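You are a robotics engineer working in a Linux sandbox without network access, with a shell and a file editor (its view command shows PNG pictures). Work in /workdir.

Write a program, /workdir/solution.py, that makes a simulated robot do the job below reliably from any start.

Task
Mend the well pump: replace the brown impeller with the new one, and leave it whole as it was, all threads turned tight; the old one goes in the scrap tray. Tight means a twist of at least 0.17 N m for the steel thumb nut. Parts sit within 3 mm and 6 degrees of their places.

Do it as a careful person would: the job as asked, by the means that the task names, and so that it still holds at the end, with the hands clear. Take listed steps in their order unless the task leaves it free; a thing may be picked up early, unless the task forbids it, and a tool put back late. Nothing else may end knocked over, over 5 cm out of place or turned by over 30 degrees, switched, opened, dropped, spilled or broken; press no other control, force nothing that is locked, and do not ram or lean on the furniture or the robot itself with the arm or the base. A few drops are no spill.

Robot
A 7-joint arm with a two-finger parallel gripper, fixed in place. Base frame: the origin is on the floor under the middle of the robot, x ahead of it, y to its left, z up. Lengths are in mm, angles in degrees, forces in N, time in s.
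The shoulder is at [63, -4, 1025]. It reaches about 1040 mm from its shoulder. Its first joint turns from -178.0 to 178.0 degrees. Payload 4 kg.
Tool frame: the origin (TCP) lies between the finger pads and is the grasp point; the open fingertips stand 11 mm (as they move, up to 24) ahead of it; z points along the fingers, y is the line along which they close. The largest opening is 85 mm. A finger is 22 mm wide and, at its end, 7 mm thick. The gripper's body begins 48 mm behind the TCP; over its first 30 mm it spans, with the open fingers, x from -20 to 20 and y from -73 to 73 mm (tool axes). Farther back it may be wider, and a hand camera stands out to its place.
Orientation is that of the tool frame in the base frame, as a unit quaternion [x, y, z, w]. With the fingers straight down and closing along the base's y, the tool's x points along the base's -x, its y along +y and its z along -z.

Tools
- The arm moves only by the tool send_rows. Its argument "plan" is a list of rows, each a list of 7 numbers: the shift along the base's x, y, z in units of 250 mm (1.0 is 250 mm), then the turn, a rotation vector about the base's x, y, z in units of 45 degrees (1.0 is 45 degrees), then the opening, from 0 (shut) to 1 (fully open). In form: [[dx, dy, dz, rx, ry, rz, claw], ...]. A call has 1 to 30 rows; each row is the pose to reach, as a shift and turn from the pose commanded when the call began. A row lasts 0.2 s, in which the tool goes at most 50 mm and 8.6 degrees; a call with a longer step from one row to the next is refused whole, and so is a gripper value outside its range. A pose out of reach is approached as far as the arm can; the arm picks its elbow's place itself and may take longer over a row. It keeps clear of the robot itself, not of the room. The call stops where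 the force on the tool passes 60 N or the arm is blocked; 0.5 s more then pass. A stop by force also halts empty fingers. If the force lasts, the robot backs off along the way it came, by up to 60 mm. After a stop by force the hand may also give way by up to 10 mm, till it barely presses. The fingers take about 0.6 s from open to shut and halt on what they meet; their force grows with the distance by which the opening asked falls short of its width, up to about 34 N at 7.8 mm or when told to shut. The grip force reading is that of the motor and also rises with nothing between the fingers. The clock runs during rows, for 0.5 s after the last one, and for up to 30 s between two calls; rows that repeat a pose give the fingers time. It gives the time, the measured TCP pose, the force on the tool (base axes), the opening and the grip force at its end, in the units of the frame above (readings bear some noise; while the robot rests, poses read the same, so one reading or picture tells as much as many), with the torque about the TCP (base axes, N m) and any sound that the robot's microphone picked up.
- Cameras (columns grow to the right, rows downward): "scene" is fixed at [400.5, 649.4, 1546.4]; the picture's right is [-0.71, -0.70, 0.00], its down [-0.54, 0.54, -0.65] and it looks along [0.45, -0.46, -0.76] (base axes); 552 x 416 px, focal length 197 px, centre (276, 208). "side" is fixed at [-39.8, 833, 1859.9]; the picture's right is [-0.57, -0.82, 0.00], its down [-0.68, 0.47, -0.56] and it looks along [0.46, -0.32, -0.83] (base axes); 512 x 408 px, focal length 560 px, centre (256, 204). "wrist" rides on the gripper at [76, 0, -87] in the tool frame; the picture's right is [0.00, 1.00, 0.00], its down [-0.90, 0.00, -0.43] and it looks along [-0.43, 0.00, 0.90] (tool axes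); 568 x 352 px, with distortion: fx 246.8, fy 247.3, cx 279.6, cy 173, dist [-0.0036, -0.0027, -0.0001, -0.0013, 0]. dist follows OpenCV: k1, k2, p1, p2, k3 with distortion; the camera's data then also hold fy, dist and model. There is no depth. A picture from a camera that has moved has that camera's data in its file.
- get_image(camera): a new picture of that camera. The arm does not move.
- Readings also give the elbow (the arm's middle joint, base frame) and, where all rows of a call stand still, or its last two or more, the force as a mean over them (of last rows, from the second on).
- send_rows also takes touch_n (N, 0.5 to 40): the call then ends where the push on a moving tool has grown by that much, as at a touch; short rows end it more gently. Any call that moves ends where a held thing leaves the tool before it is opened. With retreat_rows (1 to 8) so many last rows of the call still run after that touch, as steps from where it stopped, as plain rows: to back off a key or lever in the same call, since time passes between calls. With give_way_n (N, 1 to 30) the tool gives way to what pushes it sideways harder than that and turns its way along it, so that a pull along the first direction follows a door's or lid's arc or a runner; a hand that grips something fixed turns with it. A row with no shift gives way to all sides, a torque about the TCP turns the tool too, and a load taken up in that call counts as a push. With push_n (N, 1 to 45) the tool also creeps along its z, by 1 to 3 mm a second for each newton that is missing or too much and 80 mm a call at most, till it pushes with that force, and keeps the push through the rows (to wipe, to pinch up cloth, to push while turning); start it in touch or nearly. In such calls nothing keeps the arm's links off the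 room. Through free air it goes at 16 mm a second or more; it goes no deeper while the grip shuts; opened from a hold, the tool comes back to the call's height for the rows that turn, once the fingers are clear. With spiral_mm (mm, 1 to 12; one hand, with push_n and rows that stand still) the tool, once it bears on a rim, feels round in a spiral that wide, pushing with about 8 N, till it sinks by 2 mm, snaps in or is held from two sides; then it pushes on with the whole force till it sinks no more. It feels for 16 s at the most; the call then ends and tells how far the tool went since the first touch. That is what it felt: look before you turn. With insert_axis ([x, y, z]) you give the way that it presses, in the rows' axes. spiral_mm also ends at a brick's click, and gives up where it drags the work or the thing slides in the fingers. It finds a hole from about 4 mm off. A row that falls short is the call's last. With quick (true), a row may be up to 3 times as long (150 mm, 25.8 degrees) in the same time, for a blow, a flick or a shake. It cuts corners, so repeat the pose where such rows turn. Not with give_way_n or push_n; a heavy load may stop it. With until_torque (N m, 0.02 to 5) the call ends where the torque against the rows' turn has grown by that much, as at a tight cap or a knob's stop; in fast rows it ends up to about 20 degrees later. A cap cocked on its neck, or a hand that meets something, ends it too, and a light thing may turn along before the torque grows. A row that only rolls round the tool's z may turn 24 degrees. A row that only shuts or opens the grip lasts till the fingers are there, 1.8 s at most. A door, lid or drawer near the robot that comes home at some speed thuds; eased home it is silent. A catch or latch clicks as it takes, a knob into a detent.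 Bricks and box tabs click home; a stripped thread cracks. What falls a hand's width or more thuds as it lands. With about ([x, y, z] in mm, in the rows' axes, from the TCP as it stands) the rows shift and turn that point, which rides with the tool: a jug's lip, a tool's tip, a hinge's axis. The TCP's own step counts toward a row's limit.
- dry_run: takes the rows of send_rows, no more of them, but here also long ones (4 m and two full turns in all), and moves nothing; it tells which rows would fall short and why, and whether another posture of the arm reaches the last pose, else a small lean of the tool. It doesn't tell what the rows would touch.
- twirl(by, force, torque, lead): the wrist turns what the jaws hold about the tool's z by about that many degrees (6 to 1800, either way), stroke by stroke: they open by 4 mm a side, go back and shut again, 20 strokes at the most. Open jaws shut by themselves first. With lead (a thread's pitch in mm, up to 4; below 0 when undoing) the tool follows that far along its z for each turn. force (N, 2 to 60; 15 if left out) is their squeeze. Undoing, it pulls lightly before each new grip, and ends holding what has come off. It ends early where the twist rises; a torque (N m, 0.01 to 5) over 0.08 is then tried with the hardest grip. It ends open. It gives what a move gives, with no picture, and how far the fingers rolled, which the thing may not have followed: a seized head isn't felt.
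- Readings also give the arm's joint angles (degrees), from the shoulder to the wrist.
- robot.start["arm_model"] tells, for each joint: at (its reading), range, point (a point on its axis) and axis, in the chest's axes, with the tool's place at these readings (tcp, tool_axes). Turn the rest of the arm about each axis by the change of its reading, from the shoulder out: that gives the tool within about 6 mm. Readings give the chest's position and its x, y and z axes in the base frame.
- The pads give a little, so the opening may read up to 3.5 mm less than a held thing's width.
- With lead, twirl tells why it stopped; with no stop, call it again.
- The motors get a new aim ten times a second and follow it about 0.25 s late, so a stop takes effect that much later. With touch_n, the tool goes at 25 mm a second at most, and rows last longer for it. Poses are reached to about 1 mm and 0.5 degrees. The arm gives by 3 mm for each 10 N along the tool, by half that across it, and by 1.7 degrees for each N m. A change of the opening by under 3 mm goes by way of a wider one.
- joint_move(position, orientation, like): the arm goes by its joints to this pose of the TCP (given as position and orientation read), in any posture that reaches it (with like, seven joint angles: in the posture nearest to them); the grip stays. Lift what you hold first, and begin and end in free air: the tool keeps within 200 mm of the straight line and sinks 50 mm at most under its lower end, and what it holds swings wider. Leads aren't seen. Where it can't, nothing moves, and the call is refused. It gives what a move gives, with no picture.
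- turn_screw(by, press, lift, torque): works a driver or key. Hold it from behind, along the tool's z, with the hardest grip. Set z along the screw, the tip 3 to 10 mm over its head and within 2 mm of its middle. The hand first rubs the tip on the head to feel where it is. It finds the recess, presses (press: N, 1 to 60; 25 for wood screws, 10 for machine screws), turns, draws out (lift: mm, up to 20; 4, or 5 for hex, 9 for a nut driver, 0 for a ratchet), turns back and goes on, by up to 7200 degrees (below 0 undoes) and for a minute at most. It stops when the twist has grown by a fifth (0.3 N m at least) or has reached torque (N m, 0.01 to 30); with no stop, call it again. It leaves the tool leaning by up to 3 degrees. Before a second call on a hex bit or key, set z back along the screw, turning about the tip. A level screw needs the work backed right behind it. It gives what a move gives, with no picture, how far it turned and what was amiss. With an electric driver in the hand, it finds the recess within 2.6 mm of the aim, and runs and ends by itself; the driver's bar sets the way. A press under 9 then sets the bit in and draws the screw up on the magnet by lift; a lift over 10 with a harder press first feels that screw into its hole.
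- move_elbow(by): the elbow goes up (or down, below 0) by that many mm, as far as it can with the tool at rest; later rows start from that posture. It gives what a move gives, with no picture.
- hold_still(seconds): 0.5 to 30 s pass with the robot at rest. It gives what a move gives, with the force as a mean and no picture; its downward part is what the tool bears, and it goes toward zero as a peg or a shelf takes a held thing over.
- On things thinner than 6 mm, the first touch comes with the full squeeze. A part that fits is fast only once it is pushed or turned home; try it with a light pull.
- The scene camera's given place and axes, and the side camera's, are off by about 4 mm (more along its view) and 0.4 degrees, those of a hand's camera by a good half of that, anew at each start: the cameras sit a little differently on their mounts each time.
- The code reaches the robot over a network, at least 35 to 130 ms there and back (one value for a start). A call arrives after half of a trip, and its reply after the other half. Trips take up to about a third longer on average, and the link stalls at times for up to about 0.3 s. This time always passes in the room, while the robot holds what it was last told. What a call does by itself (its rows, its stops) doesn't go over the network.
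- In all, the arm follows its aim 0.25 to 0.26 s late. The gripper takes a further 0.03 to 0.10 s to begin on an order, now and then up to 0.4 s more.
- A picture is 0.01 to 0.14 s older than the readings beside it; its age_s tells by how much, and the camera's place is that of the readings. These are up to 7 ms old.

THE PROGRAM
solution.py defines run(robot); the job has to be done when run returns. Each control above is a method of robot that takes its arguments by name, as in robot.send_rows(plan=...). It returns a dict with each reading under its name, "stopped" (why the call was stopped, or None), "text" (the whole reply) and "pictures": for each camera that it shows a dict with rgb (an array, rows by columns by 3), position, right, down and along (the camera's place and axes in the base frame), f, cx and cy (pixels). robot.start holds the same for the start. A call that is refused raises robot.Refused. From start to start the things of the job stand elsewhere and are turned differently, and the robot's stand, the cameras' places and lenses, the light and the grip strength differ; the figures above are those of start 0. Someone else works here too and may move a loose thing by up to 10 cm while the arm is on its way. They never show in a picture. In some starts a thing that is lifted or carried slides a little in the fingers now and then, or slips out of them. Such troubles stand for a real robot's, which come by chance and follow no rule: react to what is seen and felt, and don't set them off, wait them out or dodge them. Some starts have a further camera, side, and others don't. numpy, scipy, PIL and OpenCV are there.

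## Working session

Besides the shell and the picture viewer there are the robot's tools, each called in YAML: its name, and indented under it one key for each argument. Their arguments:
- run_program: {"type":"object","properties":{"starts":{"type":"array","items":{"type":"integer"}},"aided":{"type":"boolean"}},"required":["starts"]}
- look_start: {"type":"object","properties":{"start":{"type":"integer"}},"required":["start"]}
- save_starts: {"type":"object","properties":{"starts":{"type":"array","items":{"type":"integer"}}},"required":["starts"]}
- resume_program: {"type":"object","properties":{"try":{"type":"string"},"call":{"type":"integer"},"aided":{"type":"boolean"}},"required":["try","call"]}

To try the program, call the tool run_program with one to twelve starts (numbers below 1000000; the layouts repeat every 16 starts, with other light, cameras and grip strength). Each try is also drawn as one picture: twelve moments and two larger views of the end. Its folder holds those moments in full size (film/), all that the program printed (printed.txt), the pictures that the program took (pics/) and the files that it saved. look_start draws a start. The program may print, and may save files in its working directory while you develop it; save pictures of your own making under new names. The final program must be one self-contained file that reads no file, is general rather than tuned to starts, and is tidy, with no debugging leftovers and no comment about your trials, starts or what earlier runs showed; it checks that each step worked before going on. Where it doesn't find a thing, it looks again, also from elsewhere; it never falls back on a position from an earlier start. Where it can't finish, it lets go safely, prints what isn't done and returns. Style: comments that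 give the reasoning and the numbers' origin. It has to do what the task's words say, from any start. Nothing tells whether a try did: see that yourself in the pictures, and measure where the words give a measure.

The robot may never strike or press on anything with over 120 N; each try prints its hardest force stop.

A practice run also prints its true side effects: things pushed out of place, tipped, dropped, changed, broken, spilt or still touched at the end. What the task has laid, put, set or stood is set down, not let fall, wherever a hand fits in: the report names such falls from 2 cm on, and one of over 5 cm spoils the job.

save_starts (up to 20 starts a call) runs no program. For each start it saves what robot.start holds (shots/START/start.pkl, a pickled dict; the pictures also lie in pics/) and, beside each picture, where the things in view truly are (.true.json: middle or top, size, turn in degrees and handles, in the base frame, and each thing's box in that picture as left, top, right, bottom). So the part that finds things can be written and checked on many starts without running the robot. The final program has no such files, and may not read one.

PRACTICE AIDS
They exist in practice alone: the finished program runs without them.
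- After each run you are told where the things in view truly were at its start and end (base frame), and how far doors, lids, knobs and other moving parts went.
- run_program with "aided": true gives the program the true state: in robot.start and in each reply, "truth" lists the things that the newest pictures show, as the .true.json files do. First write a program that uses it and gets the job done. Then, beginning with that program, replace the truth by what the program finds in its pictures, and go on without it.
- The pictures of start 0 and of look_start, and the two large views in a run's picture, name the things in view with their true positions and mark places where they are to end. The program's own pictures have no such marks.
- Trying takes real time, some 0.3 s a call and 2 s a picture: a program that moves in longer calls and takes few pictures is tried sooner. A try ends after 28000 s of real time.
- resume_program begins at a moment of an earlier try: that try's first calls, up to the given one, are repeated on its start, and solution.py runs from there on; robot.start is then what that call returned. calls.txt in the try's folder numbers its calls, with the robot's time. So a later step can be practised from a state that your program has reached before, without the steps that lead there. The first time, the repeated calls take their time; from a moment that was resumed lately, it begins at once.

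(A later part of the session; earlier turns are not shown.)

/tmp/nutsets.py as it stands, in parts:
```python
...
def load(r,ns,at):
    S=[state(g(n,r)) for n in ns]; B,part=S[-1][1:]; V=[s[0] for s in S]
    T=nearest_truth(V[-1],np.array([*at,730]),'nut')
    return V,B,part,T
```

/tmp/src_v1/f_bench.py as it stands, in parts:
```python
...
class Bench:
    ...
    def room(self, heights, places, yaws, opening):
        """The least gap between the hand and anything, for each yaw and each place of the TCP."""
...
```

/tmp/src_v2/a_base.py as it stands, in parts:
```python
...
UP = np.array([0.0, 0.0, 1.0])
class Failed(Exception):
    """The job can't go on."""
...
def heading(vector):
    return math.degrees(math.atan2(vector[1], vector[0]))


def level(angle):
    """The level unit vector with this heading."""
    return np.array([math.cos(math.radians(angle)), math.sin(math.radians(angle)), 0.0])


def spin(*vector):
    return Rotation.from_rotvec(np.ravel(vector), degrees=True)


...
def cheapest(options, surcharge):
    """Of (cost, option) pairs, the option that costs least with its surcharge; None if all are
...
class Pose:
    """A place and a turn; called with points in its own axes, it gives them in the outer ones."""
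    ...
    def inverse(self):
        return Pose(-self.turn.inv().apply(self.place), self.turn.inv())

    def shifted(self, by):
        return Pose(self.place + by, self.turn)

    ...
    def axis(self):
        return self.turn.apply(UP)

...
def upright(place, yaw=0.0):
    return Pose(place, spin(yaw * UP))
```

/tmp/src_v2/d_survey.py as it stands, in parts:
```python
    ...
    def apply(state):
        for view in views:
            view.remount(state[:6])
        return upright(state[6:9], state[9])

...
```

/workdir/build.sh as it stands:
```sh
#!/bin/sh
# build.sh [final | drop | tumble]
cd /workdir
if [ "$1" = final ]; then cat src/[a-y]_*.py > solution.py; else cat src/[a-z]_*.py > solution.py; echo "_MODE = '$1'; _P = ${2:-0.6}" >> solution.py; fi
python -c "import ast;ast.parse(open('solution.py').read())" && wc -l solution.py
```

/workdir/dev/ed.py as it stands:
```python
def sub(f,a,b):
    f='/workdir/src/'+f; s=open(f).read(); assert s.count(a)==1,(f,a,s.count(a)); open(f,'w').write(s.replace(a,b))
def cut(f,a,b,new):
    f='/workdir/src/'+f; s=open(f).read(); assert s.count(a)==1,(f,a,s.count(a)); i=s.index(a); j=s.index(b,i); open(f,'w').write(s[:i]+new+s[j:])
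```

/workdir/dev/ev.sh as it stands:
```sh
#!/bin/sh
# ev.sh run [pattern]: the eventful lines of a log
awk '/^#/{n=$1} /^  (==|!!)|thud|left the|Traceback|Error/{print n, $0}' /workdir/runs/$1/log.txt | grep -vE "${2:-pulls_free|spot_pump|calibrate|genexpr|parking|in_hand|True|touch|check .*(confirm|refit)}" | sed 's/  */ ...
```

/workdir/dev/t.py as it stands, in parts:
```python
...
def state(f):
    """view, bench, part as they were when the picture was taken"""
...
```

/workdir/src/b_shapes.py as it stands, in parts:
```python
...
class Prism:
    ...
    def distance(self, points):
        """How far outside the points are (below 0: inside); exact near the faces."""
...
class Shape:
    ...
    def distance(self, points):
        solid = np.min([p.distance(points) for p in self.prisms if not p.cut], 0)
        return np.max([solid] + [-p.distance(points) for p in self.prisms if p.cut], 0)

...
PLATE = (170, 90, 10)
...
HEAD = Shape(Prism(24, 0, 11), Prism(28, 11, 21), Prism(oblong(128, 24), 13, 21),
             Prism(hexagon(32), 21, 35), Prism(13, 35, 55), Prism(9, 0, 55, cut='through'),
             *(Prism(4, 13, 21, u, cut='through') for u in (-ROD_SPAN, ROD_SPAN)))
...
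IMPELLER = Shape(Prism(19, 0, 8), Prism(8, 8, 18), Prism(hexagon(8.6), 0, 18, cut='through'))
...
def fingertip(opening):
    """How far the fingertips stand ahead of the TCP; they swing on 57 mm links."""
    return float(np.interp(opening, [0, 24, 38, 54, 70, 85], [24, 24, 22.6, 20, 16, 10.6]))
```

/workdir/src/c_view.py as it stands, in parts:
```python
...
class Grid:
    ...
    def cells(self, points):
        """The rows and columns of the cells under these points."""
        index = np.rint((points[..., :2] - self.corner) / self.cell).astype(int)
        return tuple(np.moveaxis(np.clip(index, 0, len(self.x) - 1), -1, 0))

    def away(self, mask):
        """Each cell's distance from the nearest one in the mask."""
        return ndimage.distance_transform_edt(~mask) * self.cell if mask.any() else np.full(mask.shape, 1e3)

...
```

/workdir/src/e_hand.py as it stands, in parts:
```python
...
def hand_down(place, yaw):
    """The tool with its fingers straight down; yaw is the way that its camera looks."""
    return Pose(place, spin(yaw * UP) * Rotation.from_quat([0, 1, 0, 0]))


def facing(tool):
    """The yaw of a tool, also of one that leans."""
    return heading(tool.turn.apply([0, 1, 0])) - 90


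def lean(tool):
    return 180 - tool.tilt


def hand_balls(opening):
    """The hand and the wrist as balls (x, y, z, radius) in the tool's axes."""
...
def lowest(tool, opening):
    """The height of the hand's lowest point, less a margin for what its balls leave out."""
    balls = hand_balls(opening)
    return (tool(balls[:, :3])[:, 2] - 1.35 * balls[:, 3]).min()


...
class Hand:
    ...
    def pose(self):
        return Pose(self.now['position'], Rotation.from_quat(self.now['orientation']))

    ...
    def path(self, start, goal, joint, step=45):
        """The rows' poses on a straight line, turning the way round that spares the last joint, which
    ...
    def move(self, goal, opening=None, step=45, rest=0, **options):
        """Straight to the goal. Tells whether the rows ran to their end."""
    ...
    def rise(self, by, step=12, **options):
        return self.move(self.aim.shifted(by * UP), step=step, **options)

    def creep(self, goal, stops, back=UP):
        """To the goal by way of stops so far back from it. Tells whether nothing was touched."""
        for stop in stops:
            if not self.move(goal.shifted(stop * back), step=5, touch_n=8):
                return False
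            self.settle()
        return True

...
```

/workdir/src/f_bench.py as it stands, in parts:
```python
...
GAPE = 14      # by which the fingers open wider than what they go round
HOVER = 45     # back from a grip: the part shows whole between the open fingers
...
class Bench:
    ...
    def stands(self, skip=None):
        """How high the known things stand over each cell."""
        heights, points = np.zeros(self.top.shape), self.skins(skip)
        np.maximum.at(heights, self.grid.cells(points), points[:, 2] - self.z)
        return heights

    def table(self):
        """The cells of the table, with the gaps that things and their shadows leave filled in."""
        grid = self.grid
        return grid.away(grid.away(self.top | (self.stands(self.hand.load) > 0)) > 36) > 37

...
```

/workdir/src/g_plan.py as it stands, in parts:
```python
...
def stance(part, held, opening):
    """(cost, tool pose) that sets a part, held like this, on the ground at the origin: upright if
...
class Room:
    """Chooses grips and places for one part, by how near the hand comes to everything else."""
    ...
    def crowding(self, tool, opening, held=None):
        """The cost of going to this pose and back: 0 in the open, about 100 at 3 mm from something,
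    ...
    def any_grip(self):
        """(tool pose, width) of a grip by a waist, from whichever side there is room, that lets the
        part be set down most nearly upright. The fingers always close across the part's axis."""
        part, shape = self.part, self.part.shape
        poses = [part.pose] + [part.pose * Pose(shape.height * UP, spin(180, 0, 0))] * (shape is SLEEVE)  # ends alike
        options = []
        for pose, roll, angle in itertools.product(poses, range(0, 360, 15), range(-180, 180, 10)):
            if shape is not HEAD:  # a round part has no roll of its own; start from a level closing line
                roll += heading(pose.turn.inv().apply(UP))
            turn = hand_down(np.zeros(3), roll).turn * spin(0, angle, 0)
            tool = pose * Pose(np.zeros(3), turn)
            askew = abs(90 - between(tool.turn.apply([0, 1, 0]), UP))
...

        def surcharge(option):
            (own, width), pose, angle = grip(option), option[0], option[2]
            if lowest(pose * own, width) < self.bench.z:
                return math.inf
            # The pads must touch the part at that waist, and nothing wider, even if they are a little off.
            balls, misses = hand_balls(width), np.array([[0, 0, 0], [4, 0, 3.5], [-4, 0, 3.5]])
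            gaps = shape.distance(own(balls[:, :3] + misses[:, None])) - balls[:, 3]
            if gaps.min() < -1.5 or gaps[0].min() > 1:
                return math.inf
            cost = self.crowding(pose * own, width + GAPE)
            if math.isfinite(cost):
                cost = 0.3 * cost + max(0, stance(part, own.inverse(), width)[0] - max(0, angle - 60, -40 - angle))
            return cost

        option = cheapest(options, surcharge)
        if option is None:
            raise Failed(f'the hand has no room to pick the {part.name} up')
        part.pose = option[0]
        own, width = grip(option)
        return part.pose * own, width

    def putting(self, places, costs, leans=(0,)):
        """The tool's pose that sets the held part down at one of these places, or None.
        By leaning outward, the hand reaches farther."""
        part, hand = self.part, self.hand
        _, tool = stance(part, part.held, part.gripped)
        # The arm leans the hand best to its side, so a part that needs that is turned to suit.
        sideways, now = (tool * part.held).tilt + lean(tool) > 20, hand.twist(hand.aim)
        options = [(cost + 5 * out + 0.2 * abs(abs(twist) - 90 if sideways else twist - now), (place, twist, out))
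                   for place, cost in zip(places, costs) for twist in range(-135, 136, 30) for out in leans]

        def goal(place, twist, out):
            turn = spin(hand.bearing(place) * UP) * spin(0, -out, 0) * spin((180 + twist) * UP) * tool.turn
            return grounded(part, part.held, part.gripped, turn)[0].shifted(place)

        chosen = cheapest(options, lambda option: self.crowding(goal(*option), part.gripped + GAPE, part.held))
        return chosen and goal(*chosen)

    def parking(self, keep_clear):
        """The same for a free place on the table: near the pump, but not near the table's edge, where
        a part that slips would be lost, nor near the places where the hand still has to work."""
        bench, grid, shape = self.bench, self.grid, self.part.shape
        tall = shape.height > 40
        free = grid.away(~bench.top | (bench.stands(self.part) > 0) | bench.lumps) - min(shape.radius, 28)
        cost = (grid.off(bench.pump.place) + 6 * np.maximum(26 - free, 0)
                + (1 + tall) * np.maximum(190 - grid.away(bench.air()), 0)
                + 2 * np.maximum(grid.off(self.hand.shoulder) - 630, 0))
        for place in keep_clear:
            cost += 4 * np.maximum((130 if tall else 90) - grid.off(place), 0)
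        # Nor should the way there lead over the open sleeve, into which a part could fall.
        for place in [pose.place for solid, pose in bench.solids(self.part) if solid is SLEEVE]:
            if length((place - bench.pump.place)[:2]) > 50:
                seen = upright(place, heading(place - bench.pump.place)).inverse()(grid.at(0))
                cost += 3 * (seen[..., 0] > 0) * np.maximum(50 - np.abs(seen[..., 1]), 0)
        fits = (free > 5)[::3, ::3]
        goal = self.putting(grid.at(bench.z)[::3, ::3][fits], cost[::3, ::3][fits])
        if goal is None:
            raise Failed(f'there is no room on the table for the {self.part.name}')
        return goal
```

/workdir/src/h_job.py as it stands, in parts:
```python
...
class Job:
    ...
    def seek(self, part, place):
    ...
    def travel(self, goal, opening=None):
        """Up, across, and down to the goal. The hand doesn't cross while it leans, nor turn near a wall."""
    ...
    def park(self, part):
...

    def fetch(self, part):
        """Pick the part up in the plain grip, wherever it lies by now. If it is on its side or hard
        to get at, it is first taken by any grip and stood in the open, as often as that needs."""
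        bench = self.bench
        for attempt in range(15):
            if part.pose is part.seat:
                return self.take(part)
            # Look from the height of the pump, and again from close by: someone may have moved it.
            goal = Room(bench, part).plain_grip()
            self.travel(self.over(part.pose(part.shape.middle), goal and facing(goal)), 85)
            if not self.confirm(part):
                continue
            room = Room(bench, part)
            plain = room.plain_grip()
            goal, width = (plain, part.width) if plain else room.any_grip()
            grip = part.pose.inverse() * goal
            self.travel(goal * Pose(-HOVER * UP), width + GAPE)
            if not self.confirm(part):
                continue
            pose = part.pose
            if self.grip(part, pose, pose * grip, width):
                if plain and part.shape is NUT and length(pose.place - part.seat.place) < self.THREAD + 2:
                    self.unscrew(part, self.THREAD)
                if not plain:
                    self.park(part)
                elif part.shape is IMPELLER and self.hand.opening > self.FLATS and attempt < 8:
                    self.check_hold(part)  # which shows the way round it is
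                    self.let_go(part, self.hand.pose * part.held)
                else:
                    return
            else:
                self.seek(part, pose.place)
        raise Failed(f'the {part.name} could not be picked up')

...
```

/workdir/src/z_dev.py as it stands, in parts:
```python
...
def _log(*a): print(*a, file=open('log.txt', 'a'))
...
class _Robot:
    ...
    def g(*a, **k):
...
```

```bash
cd /workdir && cat > /tmp/e17.py <<'E'
exec(open('/workdir/dev/ed.py').read())
sub('g_plan.py','''        part be set down most nearly upright. The fingers always close across the part's axis."""
''','''        part be set down most nearly upright; or None. The fingers always close across the part's axis."""
''')
sub('g_plan.py','''        if option is None:
            raise Failed(f'the hand has no room to pick the {part.name} up')
        part.pose = option[0]
        own, width = grip(option)
        return part.pose * own, width

    def putting(self, places, costs, leans=(0,)):
        """The tool's pose that sets the held part down at one of these places, or None.
        By leaning outward, the hand reaches farther."""
''','''        if option is None:
            return None
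        part.pose = option[0]
        own, width = grip(option)
        return part.pose * own, width

    def stroke(self):
        """(tool pose, shift) in which the shut fingertips push the part toward the open."""
        bench, grid, part, balls = self.bench, self.grid, self.part, hand_balls(0)
        skin, into = part.pose(part.shape.cloud), part.pose.inverse()
        middle = np.array([*skin.mean(0)[:2], skin[:, 2].min() + fingertip(0)])
        free = np.minimum(grid.away(~bench.table() | (bench.stands(part) > PLATE[2] + 4)), 90)

        def gap(tool):
            return (part.shape.distance(into(tool(balls[:, :3]))) - balls[:, 3]).min()

        def surcharge(option):
            tool, shift = option
            if min(gap(tool.shifted(up * UP)) for up in (0, 15, 30)) < 3 or gap(tool.shifted(shift / 6 + shift / 6)) > 0:
                return math.inf
            return 0.3 * max(self.crowding(tool.shifted(t * shift), 0) for t in (0, 0.5, 1))

        options = []
        for way, far in itertools.product(range(0, 360, 30), (36, 60)):
            shift = far * level(way)
            if min(shape.distance(own(skin + t * shift + 2 * UP)).min() for shape, own in self.solids for t in (0.5, 1)) > 0:
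                # The more squarely it is pushed, the less it spins away.
                options += [(2 * abs(aside) - 3 * free[grid.cells(middle + shift)],
                             (hand_down(middle + upright(up * UP, way)([-back, aside, 0]), way + yaw), shift))
                            for back in range(10, 81, 7) for aside in range(-40, 41, 10) for up in (4, 14)
                            for yaw in range(0, 360, 45)]
        option = cheapest(options, surcharge)
        if option is None:
            raise Failed(f'the hand has no room to get at the {part.name}')
        return option

    def awkwardness(self, pose):
        """The cost of leaving the part like this. To stand it up from its side, the hand must come
        from where its top points, leaning by about 50 degrees."""
        if not 25 < pose.tilt < 155:
            return 0
        opening, turn = self.part.width + GAPE, spin(heading(pose.axis) * UP) * spin(0, 50, 0)
        tools = [Pose(pose(self.part.shape.middle), turn) * hand_down(np.zeros(3), yaw) for yaw in (0, 180)]
        tools = [tool.shifted(max(0, self.bench.z + 1 - lowest(tool, opening)) * UP) for tool in tools]
        return min([200] + [0.3 * self.crowding(tool, opening) for tool in tools])

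    def putting(self, places, costs, leans=(0,), for_good=True):
        """The tool's pose that sets the held part down at one of these places, or None.
        By leaning outward, the hand reaches farther."""
''')
sub('g_plan.py','''        chosen = cheapest(options, lambda option: self.crowding(goal(*option), part.gripped + GAPE, part.held))
''','''        def surcharge(option):
            tool = goal(*option)
            cost = self.crowding(tool, part.gripped + GAPE, part.held)
            return cost if for_good or math.isinf(cost) else cost + self.awkwardness(tool * part.held)

        chosen = cheapest(options, surcharge)
''')
sub('g_plan.py',"cost[::3, ::3][fits])","cost[::3, ::3][fits], for_good=False)")
sub('g_plan.py',"tool.shifted(shift / 6 + shift / 6)","tool.shifted(shift / 3)")
sub('h_job.py','''            goal, width = (plain, part.width) if plain else room.any_grip()
            grip =''','''            goal, width = (plain, part.width) if plain else room.any_grip() or (None, 0)
            if goal is None:
                self.push(part, *room.stroke())
                continue
            grip =''')
sub('h_job.py','''                if not plain:
                    self.park(part)
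                elif part.shape is IMPELLER and self.hand.opening > self.FLATS and attempt < 8:
''','''                if part.colour == 'brown' and (plain or attempt > 3):  # scrap may lie any way up
                    return
                if not plain:
                    self.park(part)
                elif part.shape is IMPELLER and self.hand.opening > self.FLATS and attempt < 8:
''')
sub('h_job.py','''    def fetch(self, part):
''','''    def push(self, part, start, shift):
        """Push the part gently with the shut fingertips, and find it again."""
        hand = self.hand
        self.travel(start.shifted(HOVER * UP), 0)
        if hand.creep(start, (10, 0)):
            hand.move(start.shifted(shift), step=5, touch_n=8)
        hand.rise(HOVER)
        self.seek(part, part.pose.place + shift)

    def fetch(self, part):
''')
E
python /tmp/e17.py; awk 'length>120{print FILENAME":"FNR": "length}' src/[a-h]_*.py
cat > /tmp/t73.py <<'E'
exec(open('/workdir/dev/t.py').read())
v,B,part=state(sorted(glob.glob('runs/026_start3005/*.pkl'))[-1]); t=time.time(); P=B.pump.inverse()
tool,sh=Room(B,part).stroke(); print(P(part.pose(HEAD.middle)),P(tool.place),facing(tool),P.turn.apply(sh),time.time()-t)
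fs=sorted(glob.glob('runs/026_start3009/*.pkl')); k=[i for i,f in enumerate(fs) if 'close_views_new' in f][0]
_,B,part=state(fs[k+2]); part.pose=upright([544,552,724.]); t=time.time(); P=B.pump.inverse()
try: tool,sh=Room(B,part).stroke(); print(P(tool.place),facing(tool),P.turn.apply(sh))
except Failed as e: print(e)
print(time.time()-t)
f=[f for f in sorted(glob.glob('runs/026_start3003/*.pkl')) if 'check_hold_imp' in f][-1]
v,B,part=state(f); t=time.time(); R=Room(B,part); g=R.parking([B.tray.pose.place,B.things[-1].pose.place]); p=g*part.held
print(g.place,lean(g),p.tilt,heading(p.axis),R.awkwardness(p),time.time()-t)
B.hand.load=None; part.pose=p; g,w=Room(B,part).any_grip(); print(g.place,lean(g),w,stance(part,g.inverse()*p,w)[0])
E
python /tmp/t73.py
```

```text
src/g_plan.py:142: 125
[-50.17 -82.73  23.06] [-114.18  -53.52   38.2 ] 14.999999999999972 [ 51.96 -30.01   0.  ] 1.5827832221984863
the hand has no room to get at the new impeller
5.600233316421509
[257.43 560.89 748.12] 0.0 90.1189857826415 -34.847817149583385 28.770623902985882 0.9615960121154785
[270.5  551.79 752.56] 30.118985782641488 38 8.624101615137784
```

```bash
cd /workdir && cat > /tmp/e18.py <<'E'
exec(open('/workdir/dev/ed.py').read())
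sub('g_plan.py','''            if min(shape.distance(own(skin + t * shift + 2 * UP)).min() for shape, own in self.solids for t in (0.5, 1)) > 0:
''','''            swept = np.vstack([skin + t * shift + 2 * UP for t in (0.5, 1)])
            if min(shape.distance(own(swept)).min() for shape, own in self.solids) > 0:
''')
E
python /tmp/e18.py; cat >> src/z_dev.py <<'E'

_pushed = set()
def _unless(fn):
    return lambda self: None if _MODE == 'push' and id(self.part) not in _pushed else fn(self)
Room.plain_grip, Room.any_grip = _unless(Room.plain_grip), _unless(Room.any_grip)
_push = Job.push
def _push2(self, part, start, shift):
    _pushed.add(id(part)); _log('  == PUSH', part.name, part.pose(part.shape.middle), 'from', start.place, 'by', shift)
    return _push(self, part, start, shift)
Job.push = _push2
E
./build.sh push
```

```text
2063 solution.py
```

run_program:
  starts: [3007,11,7]
  aided: true

```text
start 3007: the program ran to its end; ended at 1829 s after 912 calls; force stops 0; side effects: none; picture: runs/028_start3007/film.png
truly, at the start (base frame, mm): impeller middle [667.0, 315.0, 729.0], turned -18.0 degrees; steel sleeve middle [548.0, 180.0, 803.0], turned -45.0 degrees; brass pump head middle [548.0, 180.0, 859.0], turned -45.0 degrees; steel thumb nut middle [511.0, 217.0, 860.0], turned -45.0 degrees; steel thumb nut middle [585.0, 143.0, 860.0], turned -45.0 degrees; scrap tray top [403.0, 179.0, 724.0], turned -145.0 degrees; scrap tray middle [403.0, 179.0, 734.0], turned -145.0 degrees
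truly, at the end (base frame, mm): impeller middle [548.0, 180.0, 822.0], turned -163.0 degrees; steel sleeve middle [548.0, 180.0, 803.0], turned -20.0 degrees; brass pump head middle [548.0, 180.0, 859.0], turned -45.0 degrees; steel thumb nut middle [511.0, 217.0, 860.0], turned -118.0 degrees; steel thumb nut middle [585.0, 143.0, 860.0], turned 39.0 degrees; brown impeller middle [414.0, 188.0, 733.0], turned -77.0 degrees; scrap tray top [403.0, 179.0, 724.0], turned -145.0 degrees; scrap tray middle [403.0, 179.0, 734.0], turned -145.0 degrees
The head is neither in the fingers nor in its place; looking for it.
The nut is neither in the fingers nor in its place; looking for it.
The nut is neither in the fingers nor in its place; looking for it.
The nut is neither in the fingers nor in its place; looking for it.
The nuts bear a twist of 0.34 and 0.37 N m.
The pump is mended.

start 11: the program ran to its end; ended at 1384 s after 708 calls; force stops 0; side effects: none; picture: runs/028_start11/film.png
truly, at the start (base frame, mm): impeller middle [214.0, 637.0, 729.0], turned -17.0 degrees; steel sleeve middle [477.0, 534.0, 803.0], turned -45.0 degrees; brass pump head middle [477.0, 534.0, 859.0], turned -45.0 degrees; steel thumb nut middle [441.0, 571.0, 860.0], turned -45.0 degrees; steel thumb nut middle [514.0, 497.0, 860.0], turned -45.0 degrees; scrap tray top [341.0, 693.0, 724.0], turned -33.0 degrees
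truly, at the end (base frame, mm): impeller middle [477.0, 534.0, 822.0], turned -104.0 degrees; steel sleeve middle [477.0, 534.0, 803.0], turned 112.0 degrees; brass pump head middle [477.0, 534.0, 859.0], turned -44.0 degrees; steel thumb nut middle [441.0, 571.0, 860.0], turned -156.0 degrees; steel thumb nut middle [514.0, 497.0, 860.0], turned 92.0 degrees; brown impeller middle [339.0, 693.0, 733.0], turned -67.0 degrees; scrap tray top [342.0, 694.0, 724.0], turned -33.0 degrees; scrap tray middle [342.0, 694.0, 734.0], turned -33.0 degrees; pump leaflet middle [599.0, 774.0, 853.0], turned -26.0 degrees
The nuts bear a twist of 0.38 and 0.37 N m.
The pump is mended.

start 7: the program ran to its end; ended at 1282 s after 691 calls; force stops 0; side effects: none; picture: runs/028_start7/film.png
truly, at the start (base frame, mm): impeller middle [630.0, -322.0, 729.0], turned -147.0 degrees; steel sleeve middle [463.0, -406.0, 803.0], turned -135.0 degrees; brass pump head middle [463.0, -406.0, 859.0], turned -135.0 degrees; steel thumb nut middle [500.0, -370.0, 860.0], turned -135.0 degrees; steel thumb nut middle [427.0, -443.0, 860.0], turned -135.0 degrees; scrap tray top [564.0, -149.0, 724.0], turned -110.0 degrees; scrap tray middle [564.0, -149.0, 734.0], turned -110.0 degrees
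truly, at the end (base frame, mm): impeller middle [463.0, -407.0, 822.0], turned 43.0 degrees; steel sleeve middle [463.0, -407.0, 803.0], turned 44.0 degrees; brass pump head middle [463.0, -406.0, 859.0], turned -135.0 degrees; steel thumb nut middle [500.0, -370.0, 860.0], turned 60.0 degrees; steel thumb nut middle [427.0, -443.0, 860.0], turned 49.0 degrees; brown impeller middle [563.0, -147.0, 733.0], turned -62.0 degrees; scrap tray top [564.0, -149.0, 724.0], turned -110.0 degrees; scrap tray middle [564.0, -149.0, 734.0], turned -110.0 degrees
The nuts bear a twist of 0.37 and 0.36 N m.
The pump is mended.
```

```bash
cd /workdir; for s in 3007 11 7; do echo "-- $s"; grep -m2 "^#" runs/028_start$s/log.txt | cut -c1-125; grep -A60 "== PUSH" runs/028_start$s/log.txt | grep "PUSH\|SEEK\|STOP\|push>move.*stopped" | sed 's/array//; s/  */ /g' | cut -c1-120 | head -8; done; python - <<'E'
import pickle,glob,os,numpy as np
for d in sorted(glob.glob('/workdir/runs/028_*')):
    J=np.array([pickle.load(open(f,'rb'))['arm']['joint angles'] for f in sorted(glob.glob(d+'/*.pkl'))])
    print(os.path.basename(d),J[0],'j2 min',J[:,1].min(),'|j3| max',np.abs(J[:,2]).max())
E
dev/ev.sh 028_start3007 | grep -v "lying\|PUSH\|take_stock" | cut -c1-125 | tail -32
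```

```text
-- 3007
#1 survey>straighten t6 [439.5, 23.8, 1117.2] y-56.5 l0.2 F [0.4, 0.0, 0.1] Tz 0.0 op 84.9 {'position': [439.35133460349414, 
#2 survey>find_pump>fly>move t11 [484.2, 234.9, 1049.9] y-39.7 l0.1 F [0.0, 0.0, -0.5] Tz 0.02 op 84.9  
 == PUSH new impeller [666.7 315.02 729.1 ] from [654.63 335.82 761.1 ] by [ 18. -31.18 0. ]
 == SEEK new impeller pump-rel [ -10.9 -182.2 9. ] tilt 0 ('err', ([-0.47, -0.68, -0.1 ]), 'true tilt', 0)
 == PUSH diffuser [452.25 324.24 729.01] from [471.53 291.57 760.91] by [-30. 51.96 0. ]
 == SEEK diffuser pump-rel [211.63 -45.55 8.9 ] tilt 0 ('err', ([-0.38, 0.06, 0. ]), 'true tilt', 0)
 == PUSH sleeve [535.9 324.59 759.01] from [602.59 324.64 760.91] by [-60. 0. 0.]
 == SEEK sleeve pump-rel [144.34 -79.55 38.9 ] tilt 0 ('err', ([-0.05, -0.54, 0. ]), 'true tilt', 0)
 == PUSH head [655.29 72.99 747.61] from [609.9 46.84 759.11] by [31.18 18. 0. ]
 == SEEK head pump-rel [-155.86 -15.87 27.5 ] tilt 0 ('err', ([ 0.22, -0.55, -0.6 ]), 'true tilt', 0)
-- 11
#1 survey>straighten t3 [426.8, 98.3, 1152.8] y-45.0 l0.2 F [-0.6, 0.3, 0.4] Tz -0.02 op 85.1 {'position': [426.9788756651783
#2 survey>find_pump>fly>move t10 [386.6, 542.0, 1051.5] y-7.9 l0.2 F [0.0, -1.2, 0.3] Tz 0.01 op 85.1  
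 == PUSH new impeller [213.74 637.45 729.1 ] from [194.68 670.38 751.1 ] by [ 18. -31.18 0. ]
 == SEEK new impeller pump-rel [241.79 116.38 9. ] tilt 0 ('err', ([ 0.44, -0.75, -0.1 ]), 'true tilt', 0)
 == PUSH diffuser [415.18 437.55 729.01] from [382.64 456.49 760.91] by [ 31.18 -18. 0. ]
 == SEEK diffuser pump-rel [-27.11 111.43 8.9 ] tilt 0 ('err', ([ 0.74, -0.18, 0. ]), 'true tilt', 0)
 == PUSH sleeve [333.6 558.19 759.01] from [374.32 592.89 760.91] by [-31.18 -18. 0. ]
 == SEEK sleeve pump-rel [124.78 106.86 38.9 ] tilt 0 ('err', ([ 0.95, -0.78, 0. ]), 'true tilt', 0)
 == PUSH head [608.63 379.35 747.61] from [557.17 349.72 759.11] by [51.96 30. 0. ]
 == SEEK head pump-rel [-210.85 -16.31 27.5 ] tilt 0 ('err', ([ 0.48, -0.65, -0.6 ]), 'true tilt', 0)
-- 7
#1 survey>straighten t2 [414.6, -142.9, 1131.5] y38.1 l0.3 F [-0.6, 0.1, 0.4] Tz 0.0 op 85.4 {'position': [414.4, -143.0, 113
#2 survey>find_pump>fly>move t8 [377.5, -430.4, 1049.6] y14.5 l0.3 F [0.1, -0.2, 0.0] Tz -0.01 op 85.4  
 == PUSH new impeller [ 629.84 -321.78 729.1 ] from [ 629.78 -297.76 761.1 ] by [ -0. -36. 0.]
 == SEEK new impeller pump-rel [175.14 -60.74 9. ] tilt 0 ('err', ([ 0.19, 0.66, -0.1 ]), 'true tilt', 0)
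 == PUSH diffuser [ 378.38 -346.75 729.01] from [ 352.02 -391.87 760.91] by [30. 51.96 0. ]
 == SEEK diffuser pump-rel [ 13.59 109.49 8.9 ] tilt 0 ('err', ([0.78, 0.43, 0. ]), 'true tilt', 0)
 == PUSH sleeve [ 534.54 -478.31 759.01] from [ 471.49 -515.48 760.91] by [31.18 18. 0. ]
#310 fetch>push>move t609 [489.1, -505.4, 761.9] y-239.8 l0.5 F [-0.2, -0.9, -0.3] Tz 0.02 op 0.0 {'touch_n': 8} stopped
 == SEEK sleeve pump-rel [ 15.15 -106.03 38.9 ] tilt 0 ('err', ([0.34, 0.78, 0. ]), 'true tilt', 0)
 == PUSH head [ 329.05 -490.22 747.61] from [ 328.95 -548.84 759.11] by [ 0. 60. 0.]
028_start11 [ 54.8  51.9 -19.3  25.8  15.5 103.3 108.8] j2 min 35.3 |j3| max 37.3
028_start3007 [ 20.9  25.2 -12.7  74.    5.4  81.3 107. ] j2 min 17.4 |j3| max 43.9
028_start7 [ -48.7   31.7    9.7   62.8   -5.3   85.9 -108. ] j2 min 19.7 |j3| max 44.4
#141 == perched (head) -> (0.52, P([548.16 180.31 831] yaw 135.1 tilt 0.0)) 
#141 == SEEK head pump-rel [ 0. 0. 138] tilt 0 ('err', ([ 0.84, -0.31, 0]), 'true tilt', 0)
#230 == SEEK new impeller pump-rel [ -10.9 -182.2 9. ] tilt 0 ('err', ([-0.47, -0.68, -0]), 'true tilt', 0)
#290 == SEEK diffuser pump-rel [211.63 -45.55 8] tilt 0 ('err', ([-0.38, 0.06, 0. ]), 'true tilt', 0)
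#336 == SEEK sleeve pump-rel [144.34 -79.55 38] tilt 0 ('err', ([-0.05, -0.54, 0. ]), 'true tilt', 0)
#379 == SEEK head pump-rel [-155.86 -15.87 27] tilt 0 ('err', ([ 0.22, -0.55, -0]), 'true tilt', 0)
#424 == SEEK nut pump-rel [-110.38 -79.07 7] tilt 0 ('err', ([-0.16, -0.42, -0]), 'true tilt', 0)
#436 #436 screw_on>lower_onto>travel>rise>move t866 [684.2, 160.0, 853] y-170.0 l0.6 F [0.9, -0.1, 2] Tz -0.02 op 0.2 stopped
#437 !! lower_onto (nut) Lost()
#437 !! screw_on (nut) Lost()
#452 == SEEK nut pump-rel [-109.58 -80. 7] tilt 0 ('err', ([-0.25, -0.65, -0]), 'true tilt', 0)
#465 #465 screw_on>lower_onto>travel>fly>move t927 [607.4, 183.5, 933] y-97.4 l0.2 F [0.3, 0.1, -0] Tz 0.02 op 0.1 stopped in
#465 | heard: thud
#466 !! lower_onto (nut) Lost()
#466 !! screw_on (nut) Lost()
#477 == perched (nut) -> (0.00, None) [3s] 
#492 == SEEK nut pump-rel [-70.38 -59.29 7] tilt 0 ('err', ([ 0.14, 0.36, -0]), 'true tilt', 0)
#495 == any_grip (nut) -> (P([647.13 180.26 749] yaw 45.0 tilt 170.0), 23.50) [2s] 
#604 == SEEK nut pump-rel [ 65.92 -96.84 7] tilt 0 ('err', ([ 0.19, -0.44, -0]), 'true tilt', 0)
#616 | heard: thud
#617 !! lower_onto (nut) Lost()
#617 !! screw_on (nut) Lost()
#633 == SEEK nut pump-rel [ 55.49 -123.54 7] tilt 180 ('err', ([-0.04, 0. , -0]), 'true tilt', 180)
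#636 == any_grip (nut) -> (P([602.18 301.05 746] yaw -45.0 tilt 140.0), 23.50) [2s] 
#710 == SEEK nut pump-rel [ 109.24 -104.18 11] tilt 90 ('err', ([-0.3 , 0.79, 0]), 'true tilt', 90)
#712 == any_grip (nut) -> (P([532.94 343.76 747] yaw 137.4 tilt 150.0), 23.50) [2s] 
#845 == tighten (nut) -> (135, 0.34) 
#884 == tighten (nut) -> (95, 0.31) 
#897 == tighten (nut) -> (25, 0.34) 
#908 == tighten (nut) -> (10, 0.37) 
```

```bash
cd /workdir && grep "^#310" runs/028_start7/log.txt | cut -c90-260; awk 'length>120{print FILENAME":"FNR": "length}' src/[a-h]_*.py; ./build.sh drop 0.25
```

```text
2 op 0.0 {'touch_n': 8} stopped in row 7: the force on the tool changed by as much as was asked
2063 solution.py
```

run_program:
  starts: [4000,4001,4002,4003,4007,4011,4012,4013,4014,4015]
  aided: true

```text
start 4000: the program ran to its end; ended at 1169 s after 655 calls; force stops 0; side effects: none; picture: runs/029_start4000/film.png
truly, at the start (base frame, mm): impeller middle [438.0, 350.0, 729.0], turned -15.0 degrees; steel sleeve middle [548.0, 463.0, 803.0], turned -45.0 degrees; brass pump head middle [548.0, 463.0, 859.0], turned -45.0 degrees; steel thumb nut middle [511.0, 500.0, 860.0], turned -45.0 degrees; steel thumb nut middle [585.0, 426.0, 860.0], turned -45.0 degrees; scrap tray top [427.0, 569.0, 724.0], turned -20.0 degrees
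truly, at the end (base frame, mm): impeller middle [548.0, 463.0, 822.0], turned -46.0 degrees; steel sleeve middle [548.0, 463.0, 803.0], turned -45.0 degrees; brass pump head middle [548.0, 463.0, 859.0], turned -45.0 degrees; steel thumb nut middle [511.0, 500.0, 860.0], turned 173.0 degrees; steel thumb nut middle [585.0, 426.0, 860.0], turned 129.0 degrees; brown impeller middle [427.0, 568.0, 733.0], turned 12.0 degrees; scrap tray top [427.0, 569.0, 724.0], turned -20.0 degrees; scrap tray middle [427.0, 569.0, 734.0], turned -20.0 degrees; pump leaflet middle [809.0, 608.0, 853.0], turned -60.0 degrees
The head is neither in the fingers nor in its place; looking for it.
The nut is neither in the fingers nor in its place; looking for it.
The nuts bear a twist of 0.34 and 0.34 N m.
The pump is mended.

start 4001: the program ran to its end; ended at 972 s after 491 calls; force stops 0; side effects: pump nut0 on the floor; picture: runs/029_start4001/film.png
truly, at the start (base frame, mm): impeller middle [471.0, 368.0, 729.0], turned 75.0 degrees; steel sleeve middle [513.0, 498.0, 803.0], turned -45.0 degrees; brass pump head middle [513.0, 498.0, 859.0], turned -45.0 degrees; steel thumb nut middle [476.0, 535.0, 860.0], turned -45.0 degrees; steel thumb nut middle [550.0, 462.0, 860.0], turned -45.0 degrees; scrap tray top [297.0, 550.0, 724.0], turned 112.0 degrees
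truly, at the end (base frame, mm): impeller middle [513.0, 498.0, 822.0], turned 23.0 degrees; steel sleeve middle [512.0, 499.0, 803.0], turned -40.0 degrees; brass pump head middle [512.0, 499.0, 859.0], turned -44.0 degrees; steel thumb nut middle [363.0, 811.0, 7.0], turned 171.0 degrees; steel thumb nut middle [417.0, 463.0, 727.0], turned 157.0 degrees; brown impeller middle [298.0, 548.0, 733.0], turned 21.0 degrees; scrap tray top [297.0, 550.0, 724.0], turned 112.0 degrees; pump leaflet middle [598.0, 655.0, 853.0], turned -40.0 degrees
The nut is neither in the fingers nor in its place; looking for it.
The nut is neither in the fingers nor in its place; looking for it.
Stopped: the nut is not to be seen.
Not done: close the pump, tighten the nuts, check the scrap tray.

start 4002: the program ran to its end; ended at 2181 s after 1012 calls; force stops 0; side effects: none; picture: runs/029_start4002/film.png
truly, at the start (base frame, mm): impeller middle [306.0, 384.0, 729.0], turned -161.0 degrees; steel sleeve middle [407.0, 392.0, 803.0], turned -45.0 degrees; brass pump head middle [407.0, 392.0, 859.0], turned -45.0 degrees; steel thumb nut middle [370.0, 429.0, 860.0], turned -45.0 degrees; steel thumb nut middle [443.0, 356.0, 860.0], turned -45.0 degrees; scrap tray top [256.0, 563.0, 724.0], turned 114.0 degrees
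truly, at the end (base frame, mm): black diffuser middle [406.0, 392.0, 785.0], turned -44.0 degrees; black diffuser middle [406.0, 392.0, 803.0], turned -44.0 degrees; impeller middle [407.0, 392.0, 822.0], turned 135.0 degrees; black diffuser middle [273.0, 451.0, 729.0], turned -99.0 degrees; steel sleeve middle [394.0, 537.0, 759.0], turned -46.0 degrees; brass pump head middle [539.0, 320.0, 747.0], turned -71.0 degrees; steel thumb nut middle [514.0, 416.0, 727.0], turned 127.0 degrees; steel thumb nut middle [442.0, 489.0, 727.0], turned 92.0 degrees; brown impeller middle [255.0, 563.0, 733.0], turned 26.0 degrees; scrap tray top [256.0, 563.0, 724.0], turned 114.0 degrees; scrap tray middle [256.0, 563.0, 734.0], turned 114.0 degrees; pump leaflet middle [601.0, 607.0, 853.0], turned -49.0 degrees
The nut is neither in the fingers nor in its place; looking for it.
The nut is neither in the fingers nor in its place; looking for it.
The diffuser is neither in the fingers nor in its place; looking for it.
Stopped: the diffuser could not be put in its place.
Not done: close the pump, tighten the nuts, check the scrap tray.

start 4003: the program ran to its end; ended at 2771 s after 1300 calls; force stops 0; side effects: none; picture: runs/029_start4003/film.png
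truly, at the start (base frame, mm): impeller middle [464.0, 454.0, 729.0], turned -151.0 degrees; steel sleeve middle [371.0, 428.0, 803.0], turned -45.0 degrees; brass pump head middle [371.0, 428.0, 859.0], turned -45.0 degrees; steel thumb nut middle [335.0, 464.0, 860.0], turned -45.0 degrees; steel thumb nut middle [408.0, 391.0, 860.0], turned -45.0 degrees; scrap tray top [227.0, 559.0, 724.0], turned 55.0 degrees
truly, at the end (base frame, mm): impeller middle [371.0, 428.0, 822.0], turned -43.0 degrees; steel sleeve middle [372.0, 427.0, 803.0], turned -42.0 degrees; brass pump head middle [371.0, 428.0, 859.0], turned 135.0 degrees; steel thumb nut middle [335.0, 464.0, 860.0], turned -157.0 degrees; steel thumb nut middle [408.0, 391.0, 860.0], turned 163.0 degrees; brown impeller middle [228.0, 560.0, 733.0], turned -32.0 degrees; scrap tray top [227.0, 559.0, 724.0], turned 55.0 degrees; scrap tray middle [227.0, 559.0, 734.0], turned 55.0 degrees; pump leaflet middle [461.0, 711.0, 853.0], turned -57.0 degrees
The nut is neither in the fingers nor in its place; looking for it.
The head is neither in the fingers nor in its place; looking for it.
The head is neither in the fingers nor in its place; looking for it.
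The head is neither in the fingers nor in its place; looking for it.
The nut is neither in the fingers nor in its place; looking for it.
The nuts bear a twist of 0.39 and 0.34 N m.
The pump is mended.

start 4007: the program ran to its end; ended at 1295 s after 691 calls; force stops 0; side effects: none; picture: runs/029_start4007/film.png
truly, at the start (base frame, mm): impeller middle [630.0, -322.0, 729.0], turned -147.0 degrees; steel sleeve middle [463.0, -406.0, 803.0], turned -135.0 degrees; brass pump head middle [463.0, -406.0, 859.0], turned -135.0 degrees; steel thumb nut middle [500.0, -370.0, 860.0], turned -135.0 degrees; steel thumb nut middle [427.0, -443.0, 860.0], turned -135.0 degrees; scrap tray top [564.0, -149.0, 724.0], turned -110.0 degrees; scrap tray middle [564.0, -149.0, 734.0], turned -110.0 degrees
truly, at the end (base frame, mm): impeller middle [463.0, -407.0, 822.0], turned 44.0 degrees; steel sleeve middle [463.0, -407.0, 803.0], turned -136.0 degrees; brass pump head middle [462.0, -407.0, 859.0], turned -135.0 degrees; steel thumb nut middle [500.0, -370.0, 860.0], turned -76.0 degrees; steel thumb nut middle [427.0, -443.0, 860.0], turned 174.0 degrees; brown impeller middle [563.0, -150.0, 733.0], turned -62.0 degrees; scrap tray top [564.0, -149.0, 724.0], turned -110.0 degrees; scrap tray middle [564.0, -149.0, 734.0], turned -110.0 degrees
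The new impeller is neither in the fingers nor in its place; looking for it.
The nut is neither in the fingers nor in its place; looking for it.
The nuts bear a twist of 0.33 and 0.37 N m.
The pump is mended.

start 4011: the program ran to its end; ended at 1182 s after 646 calls; force stops 0; side effects: pump worn was dropped, not set down; picture: runs/029_start4011/film.png
truly, at the start (base frame, mm): impeller middle [214.0, 637.0, 729.0], turned -17.0 degrees; steel sleeve middle [477.0, 534.0, 803.0], turned -45.0 degrees; brass pump head middle [477.0, 534.0, 859.0], turned -45.0 degrees; steel thumb nut middle [441.0, 571.0, 860.0], turned -45.0 degrees; steel thumb nut middle [514.0, 497.0, 860.0], turned -45.0 degrees; scrap tray top [341.0, 693.0, 724.0], turned -33.0 degrees
truly, at the end (base frame, mm): impeller middle [478.0, 534.0, 822.0], turned -102.0 degrees; steel sleeve middle [477.0, 534.0, 803.0], turned -44.0 degrees; brass pump head middle [477.0, 534.0, 859.0], turned -45.0 degrees; steel thumb nut middle [441.0, 571.0, 860.0], turned -152.0 degrees; steel thumb nut middle [514.0, 497.0, 860.0], turned 103.0 degrees; brown impeller middle [343.0, 693.0, 733.0], turned 113.0 degrees; scrap tray top [341.0, 693.0, 724.0], turned -33.0 degrees; scrap tray middle [341.0, 693.0, 734.0], turned -33.0 degrees; pump leaflet middle [599.0, 774.0, 853.0], turned -26.0 degrees
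The nut is neither in the fingers nor in its place; looking for it.
The impeller is neither in the fingers nor in its place; looking for it.
The nut is neither in the fingers nor in its place; looking for it.
The nuts bear a twist of 0.36 and 0.36 N m.
The pump is mended.

start 4012: the program ran to its end; ended at 1495 s after 790 calls; force stops 0; side effects: none; picture: runs/029_start4012/film.png
truly, at the start (base frame, mm): impeller middle [689.0, -9.0, 729.0], turned 98.0 degrees; steel sleeve middle [615.0, -60.0, 803.0], turned -90.0 degrees; brass pump head middle [615.0, -60.0, 859.0], turned -90.0 degrees; steel thumb nut middle [615.0, -8.0, 860.0], turned -90.0 degrees; steel thumb nut middle [615.0, -112.0, 860.0], turned -90.0 degrees; scrap tray top [529.0, 160.0, 724.0], turned -38.0 degrees
truly, at the end (base frame, mm): impeller middle [615.0, -60.0, 822.0], turned 22.0 degrees; steel sleeve middle [615.0, -60.0, 803.0], turned 126.0 degrees; brass pump head middle [614.0, -60.0, 859.0], turned -90.0 degrees; steel thumb nut middle [615.0, -8.0, 860.0], turned -62.0 degrees; steel thumb nut middle [615.0, -112.0, 860.0], turned -174.0 degrees; brown impeller middle [530.0, 160.0, 733.0], turned 3.0 degrees; scrap tray top [529.0, 160.0, 724.0], turned -38.0 degrees; scrap tray middle [529.0, 160.0, 734.0], turned -38.0 degrees
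The nut is neither in the fingers nor in its place; looking for it.
The sleeve is neither in the fingers nor in its place; looking for it.
The diffuser is neither in the fingers nor in its place; looking for it.
The sleeve is neither in the fingers nor in its place; looking for it.
The nuts bear a twist of 0.37 and 0.36 N m.
The pump is mended.

start 4013: the program ran to its end; ended at 1789 s after 789 calls; force stops 0; side effects: pump worn was dropped, not set down; picture: runs/029_start4013/film.png
truly, at the start (base frame, mm): impeller middle [448.0, 540.0, 729.0], turned 75.0 degrees; steel sleeve middle [510.0, 465.0, 803.0], turned 0.0 degrees; brass pump head middle [510.0, 465.0, 859.0], turned 0.0 degrees; steel thumb nut middle [458.0, 465.0, 860.0], turned 0.0 degrees; steel thumb nut middle [562.0, 465.0, 860.0], turned 0.0 degrees; scrap tray top [281.0, 427.0, 724.0], turned 33.0 degrees; scrap tray middle [281.0, 427.0, 734.0], turned 33.0 degrees
truly, at the end (base frame, mm): black diffuser middle [511.0, 466.0, 785.0], turned 1.0 degrees; impeller middle [510.0, 465.0, 804.0], turned 1.0 degrees; black diffuser middle [511.0, 465.0, 803.0], turned -1.0 degrees; impeller middle [523.0, 296.0, 738.0], turned 47.0 degrees; black diffuser middle [607.0, 344.0, 729.0], turned -14.0 degrees; steel sleeve middle [295.0, 561.0, 759.0], turned 21.0 degrees; brass pump head middle [402.0, 369.0, 747.0], turned 2.0 degrees; steel thumb nut middle [354.0, 537.0, 727.0], turned -119.0 degrees; steel thumb nut middle [547.0, 357.0, 727.0], turned -143.0 degrees; brown impeller middle [280.0, 427.0, 733.0], turned -59.0 degrees; scrap tray top [281.0, 427.0, 724.0], turned 33.0 degrees; scrap tray middle [281.0, 427.0, 734.0], turned 33.0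 degrees
The sleeve is neither in the fingers nor in its place; looking for it.
The impeller is neither in the fingers nor in its place; looking for it.
The new impeller is neither in the fingers nor in its place; looking for it.
Stopped: the new impeller could not be picked up.
Not done: fit the new impeller, close the pump, tighten the nuts, check the scrap tray.

start 4014: the program ran to its end; ended at 1209 s after 634 calls; force stops 0; side effects: none; picture: runs/029_start4014/film.png
truly, at the start (base frame, mm): impeller middle [378.0, 398.0, 729.0], turned 162.0 degrees; steel sleeve middle [442.0, 428.0, 803.0], turned -45.0 degrees; brass pump head middle [442.0, 428.0, 859.0], turned -45.0 degrees; steel thumb nut middle [405.0, 464.0, 860.0], turned -45.0 degrees; steel thumb nut middle [479.0, 391.0, 860.0], turned -45.0 degrees; scrap tray top [261.0, 593.0, 724.0], turned -15.0 degrees
truly, at the end (base frame, mm): impeller middle [442.0, 428.0, 822.0], turned 72.0 degrees; steel sleeve middle [442.0, 428.0, 803.0], turned -45.0 degrees; brass pump head middle [442.0, 427.0, 859.0], turned -45.0 degrees; steel thumb nut middle [405.0, 464.0, 860.0], turned -122.0 degrees; steel thumb nut middle [479.0, 391.0, 860.0], turned -36.0 degrees; brown impeller middle [262.0, 593.0, 733.0], turned -64.0 degrees; scrap tray top [261.0, 593.0, 724.0], turned -15.0 degrees; scrap tray middle [261.0, 593.0, 734.0], turned -15.0 degrees
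The diffuser is neither in the fingers nor in its place; looking for it.
The nut is neither in the fingers nor in its place; looking for it.
The nuts bear a twist of 0.38 and 0.40 N m.
The pump is mended.

start 4015: the program ran to its end; ended at 1261 s after 704 calls; force stops 0; side effects: none; picture: runs/029_start4015/film.png
truly, at the start (base frame, mm): impeller middle [667.0, 315.0, 729.0], turned -18.0 degrees; steel sleeve middle [548.0, 180.0, 803.0], turned -45.0 degrees; brass pump head middle [548.0, 180.0, 859.0], turned -45.0 degrees; steel thumb nut middle [511.0, 217.0, 860.0], turned -45.0 degrees; steel thumb nut middle [585.0, 143.0, 860.0], turned -45.0 degrees; scrap tray top [403.0, 179.0, 724.0], turned -145.0 degrees
truly, at the end (base frame, mm): impeller middle [548.0, 180.0, 822.0], turned 5.0 degrees; steel sleeve middle [548.0, 180.0, 803.0], turned 34.0 degrees; brass pump head middle [549.0, 180.0, 859.0], turned -45.0 degrees; steel thumb nut middle [511.0, 217.0, 860.0], turned -176.0 degrees; steel thumb nut middle [585.0, 143.0, 860.0], turned 34.0 degrees; brown impeller middle [413.0, 188.0, 733.0], turned -77.0 degrees; scrap tray top [403.0, 179.0, 724.0], turned -145.0 degrees; scrap tray middle [403.0, 179.0, 734.0], turned -145.0 degrees
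The nut is neither in the fingers nor in its place; looking for it.
The sleeve is neither in the fingers nor in its place; looking for it.
The diffuser is neither in the fingers nor in its place; looking for it.
The nut is neither in the fingers nor in its place; looking for it.
The nuts bear a twist of 0.33 and 0.33 N m.
The pump is mended.
```

```bash
cd /workdir; echo 4002; dev/ev.sh 029_start4002 "pulls_free|spot_pump|calibrate|genexpr|parking|touch|take_stock|lying|set_down|== grip" 135 | awk '/diffuser/{n++} n>6' | grep -i diffuser | head -22; echo 4011; dev/ev.sh 029_start4011 "pulls_free|spot_pump|calibrate|genexpr|parking|touch|take_stock|lying|in_hand" 125 | grep "(impeller)\|T impeller\|K impeller" | head -14
```

```text
4002
#297 == SEEK diffuser pump-rel [-340.56 66.07 22] tilt 90 ('err', ([-0.26, 0.11, 0]), 'true tilt', 90)
#299 == check (diffuser) -> (0.73, P([600.88 114.06 742] yaw -90.0 tilt 90.0)) confirm
#299 == any_grip (diffuser) -> (P([601.07 116.82 756] yaw -94.0 tilt 140.0), 46) [4s] 
#307 == check (diffuser) -> (0.67, P([600.31 113.75 742] yaw -90.0 tilt 90.0)) confirm
#316 == in_hand (diffuser) -> P([-7.24 0. 12] yaw 179.5 tilt 50.0) was P([-7.24 0. 12] yaw 179.5 tilt 50.0) 
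#338 == perched (diffuser) -> (0.31, P([404.89 392.05 813] yaw 135.0 tilt 2.0)) [11s] 
#352 == SEEK diffuser pump-rel [ -8.29 -94.88 22] tilt 90 ('err', ([0.08, 0.42, 0]), 'true tilt', 90)
#355 == check (diffuser) -> (0.51, P([471.15 457.68 742] yaw -9.5 tilt 90.0)) confirm
#355 == any_grip (diffuser) -> (P([489.84 447.72 756] yaw -28.0 tilt 150.0), 46) [4s] 
#362 == check (diffuser) -> (0.62, P([470.16 458.4 742] yaw -9.5 tilt 90.0)) confirm
#371 == in_hand (diffuser) -> P([-11.09 -0. 22] yaw 0.4 tilt 120.2) was P([-11.09 0. 22] yaw 0.4 tilt 120.2) 
#384 == check (diffuser) -> (0.54, P([583.24 93.59 720] yaw -95.2 tilt 0.0)) confirm
#384 == any_grip (diffuser) -> (P([581.69 102.6 744] yaw -80.2 tilt 150.0), 46) [2s] 
#390 == check (diffuser) -> (0.39, P([586.32 92.18 720] yaw -95.2 tilt 0.0)) confirm
#399 == in_hand (diffuser) -> P([-4.03 0. 26] yaw 17.4 tilt 149.7) was P([-4.03 0. 26] yaw 17.4 tilt 149.7) 
#411 == check (diffuser) -> (0.51, P([488.79 467.5 720] yaw 107.3 tilt 0.0)) confirm
#414 == check (diffuser) -> (0.47, P([489.91 464.26 720] yaw 107.3 tilt 0.0)) confirm
#422 == in_hand (diffuser) -> P([-0.15 0. 26] yaw 15.3 tilt 180.0) was P([-0.15 0. 26] yaw 15.3 tilt 180.0) 
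#486 == check (diffuser) -> (0.52, P([491.61 261.94 720] yaw 31.0 tilt 0.0)) confirm
#489 == check (diffuser) -> (0.46, P([489.26 259.89 720] yaw 31.0 tilt 0.0)) confirm
#498 == in_hand (diffuser) -> P([ 0.28 0. 25] yaw 5.1 tilt 179.9) was P([ 0.28 0. 25] yaw 5.1 tilt 179.9) 
#509 == in_hand (diffuser) -> P([ 0.28 0. 25] yaw 5.1 tilt 179.9) was P([ 0.28 0. 25] yaw 5.1 tilt 179.9) 
4011
#222 == grip (impeller) -> True 
#223 == INJECT impeller pump-rel [200.41 4.44 229]
#226 !! scrap (impeller) Lost()
#242 == SEEK impeller pump-rel [176.02 1.56 13. ] tilt 0 ('err', ([-0.34, -0.25, 0. ]), 'true tilt', 0)
#244 == check (impeller) -> (0.46, P([351.33 657.55 724. ] yaw 0.0 tilt 0.0)) confirm
#244 == any_grip (impeller) -> (P([352.17 660.69 759] yaw 75.0 tilt 170.0), 16) [2s] 
#247 == check (impeller) -> (0.46, P([351.7 657.67 724. ] yaw 0.0 tilt 0.0)) confirm
#252 == grip (impeller) -> True 
#260 == set_down (impeller) -> True 
#263 == check (impeller) -> (0.58, P([490.15 391.29 720] yaw 46.4 tilt 0.0)) confirm
#266 == check (impeller) -> (0.58, P([490.16 391.13 720] yaw 46.4 tilt 0.0)) confirm
#271 == grip (impeller) -> True 
#279 == set_down (impeller) -> True 
#280 == check (impeller) -> (0.43, P([341.27 693.24 726] yaw 108.9 tilt 0.0)) confirm
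```

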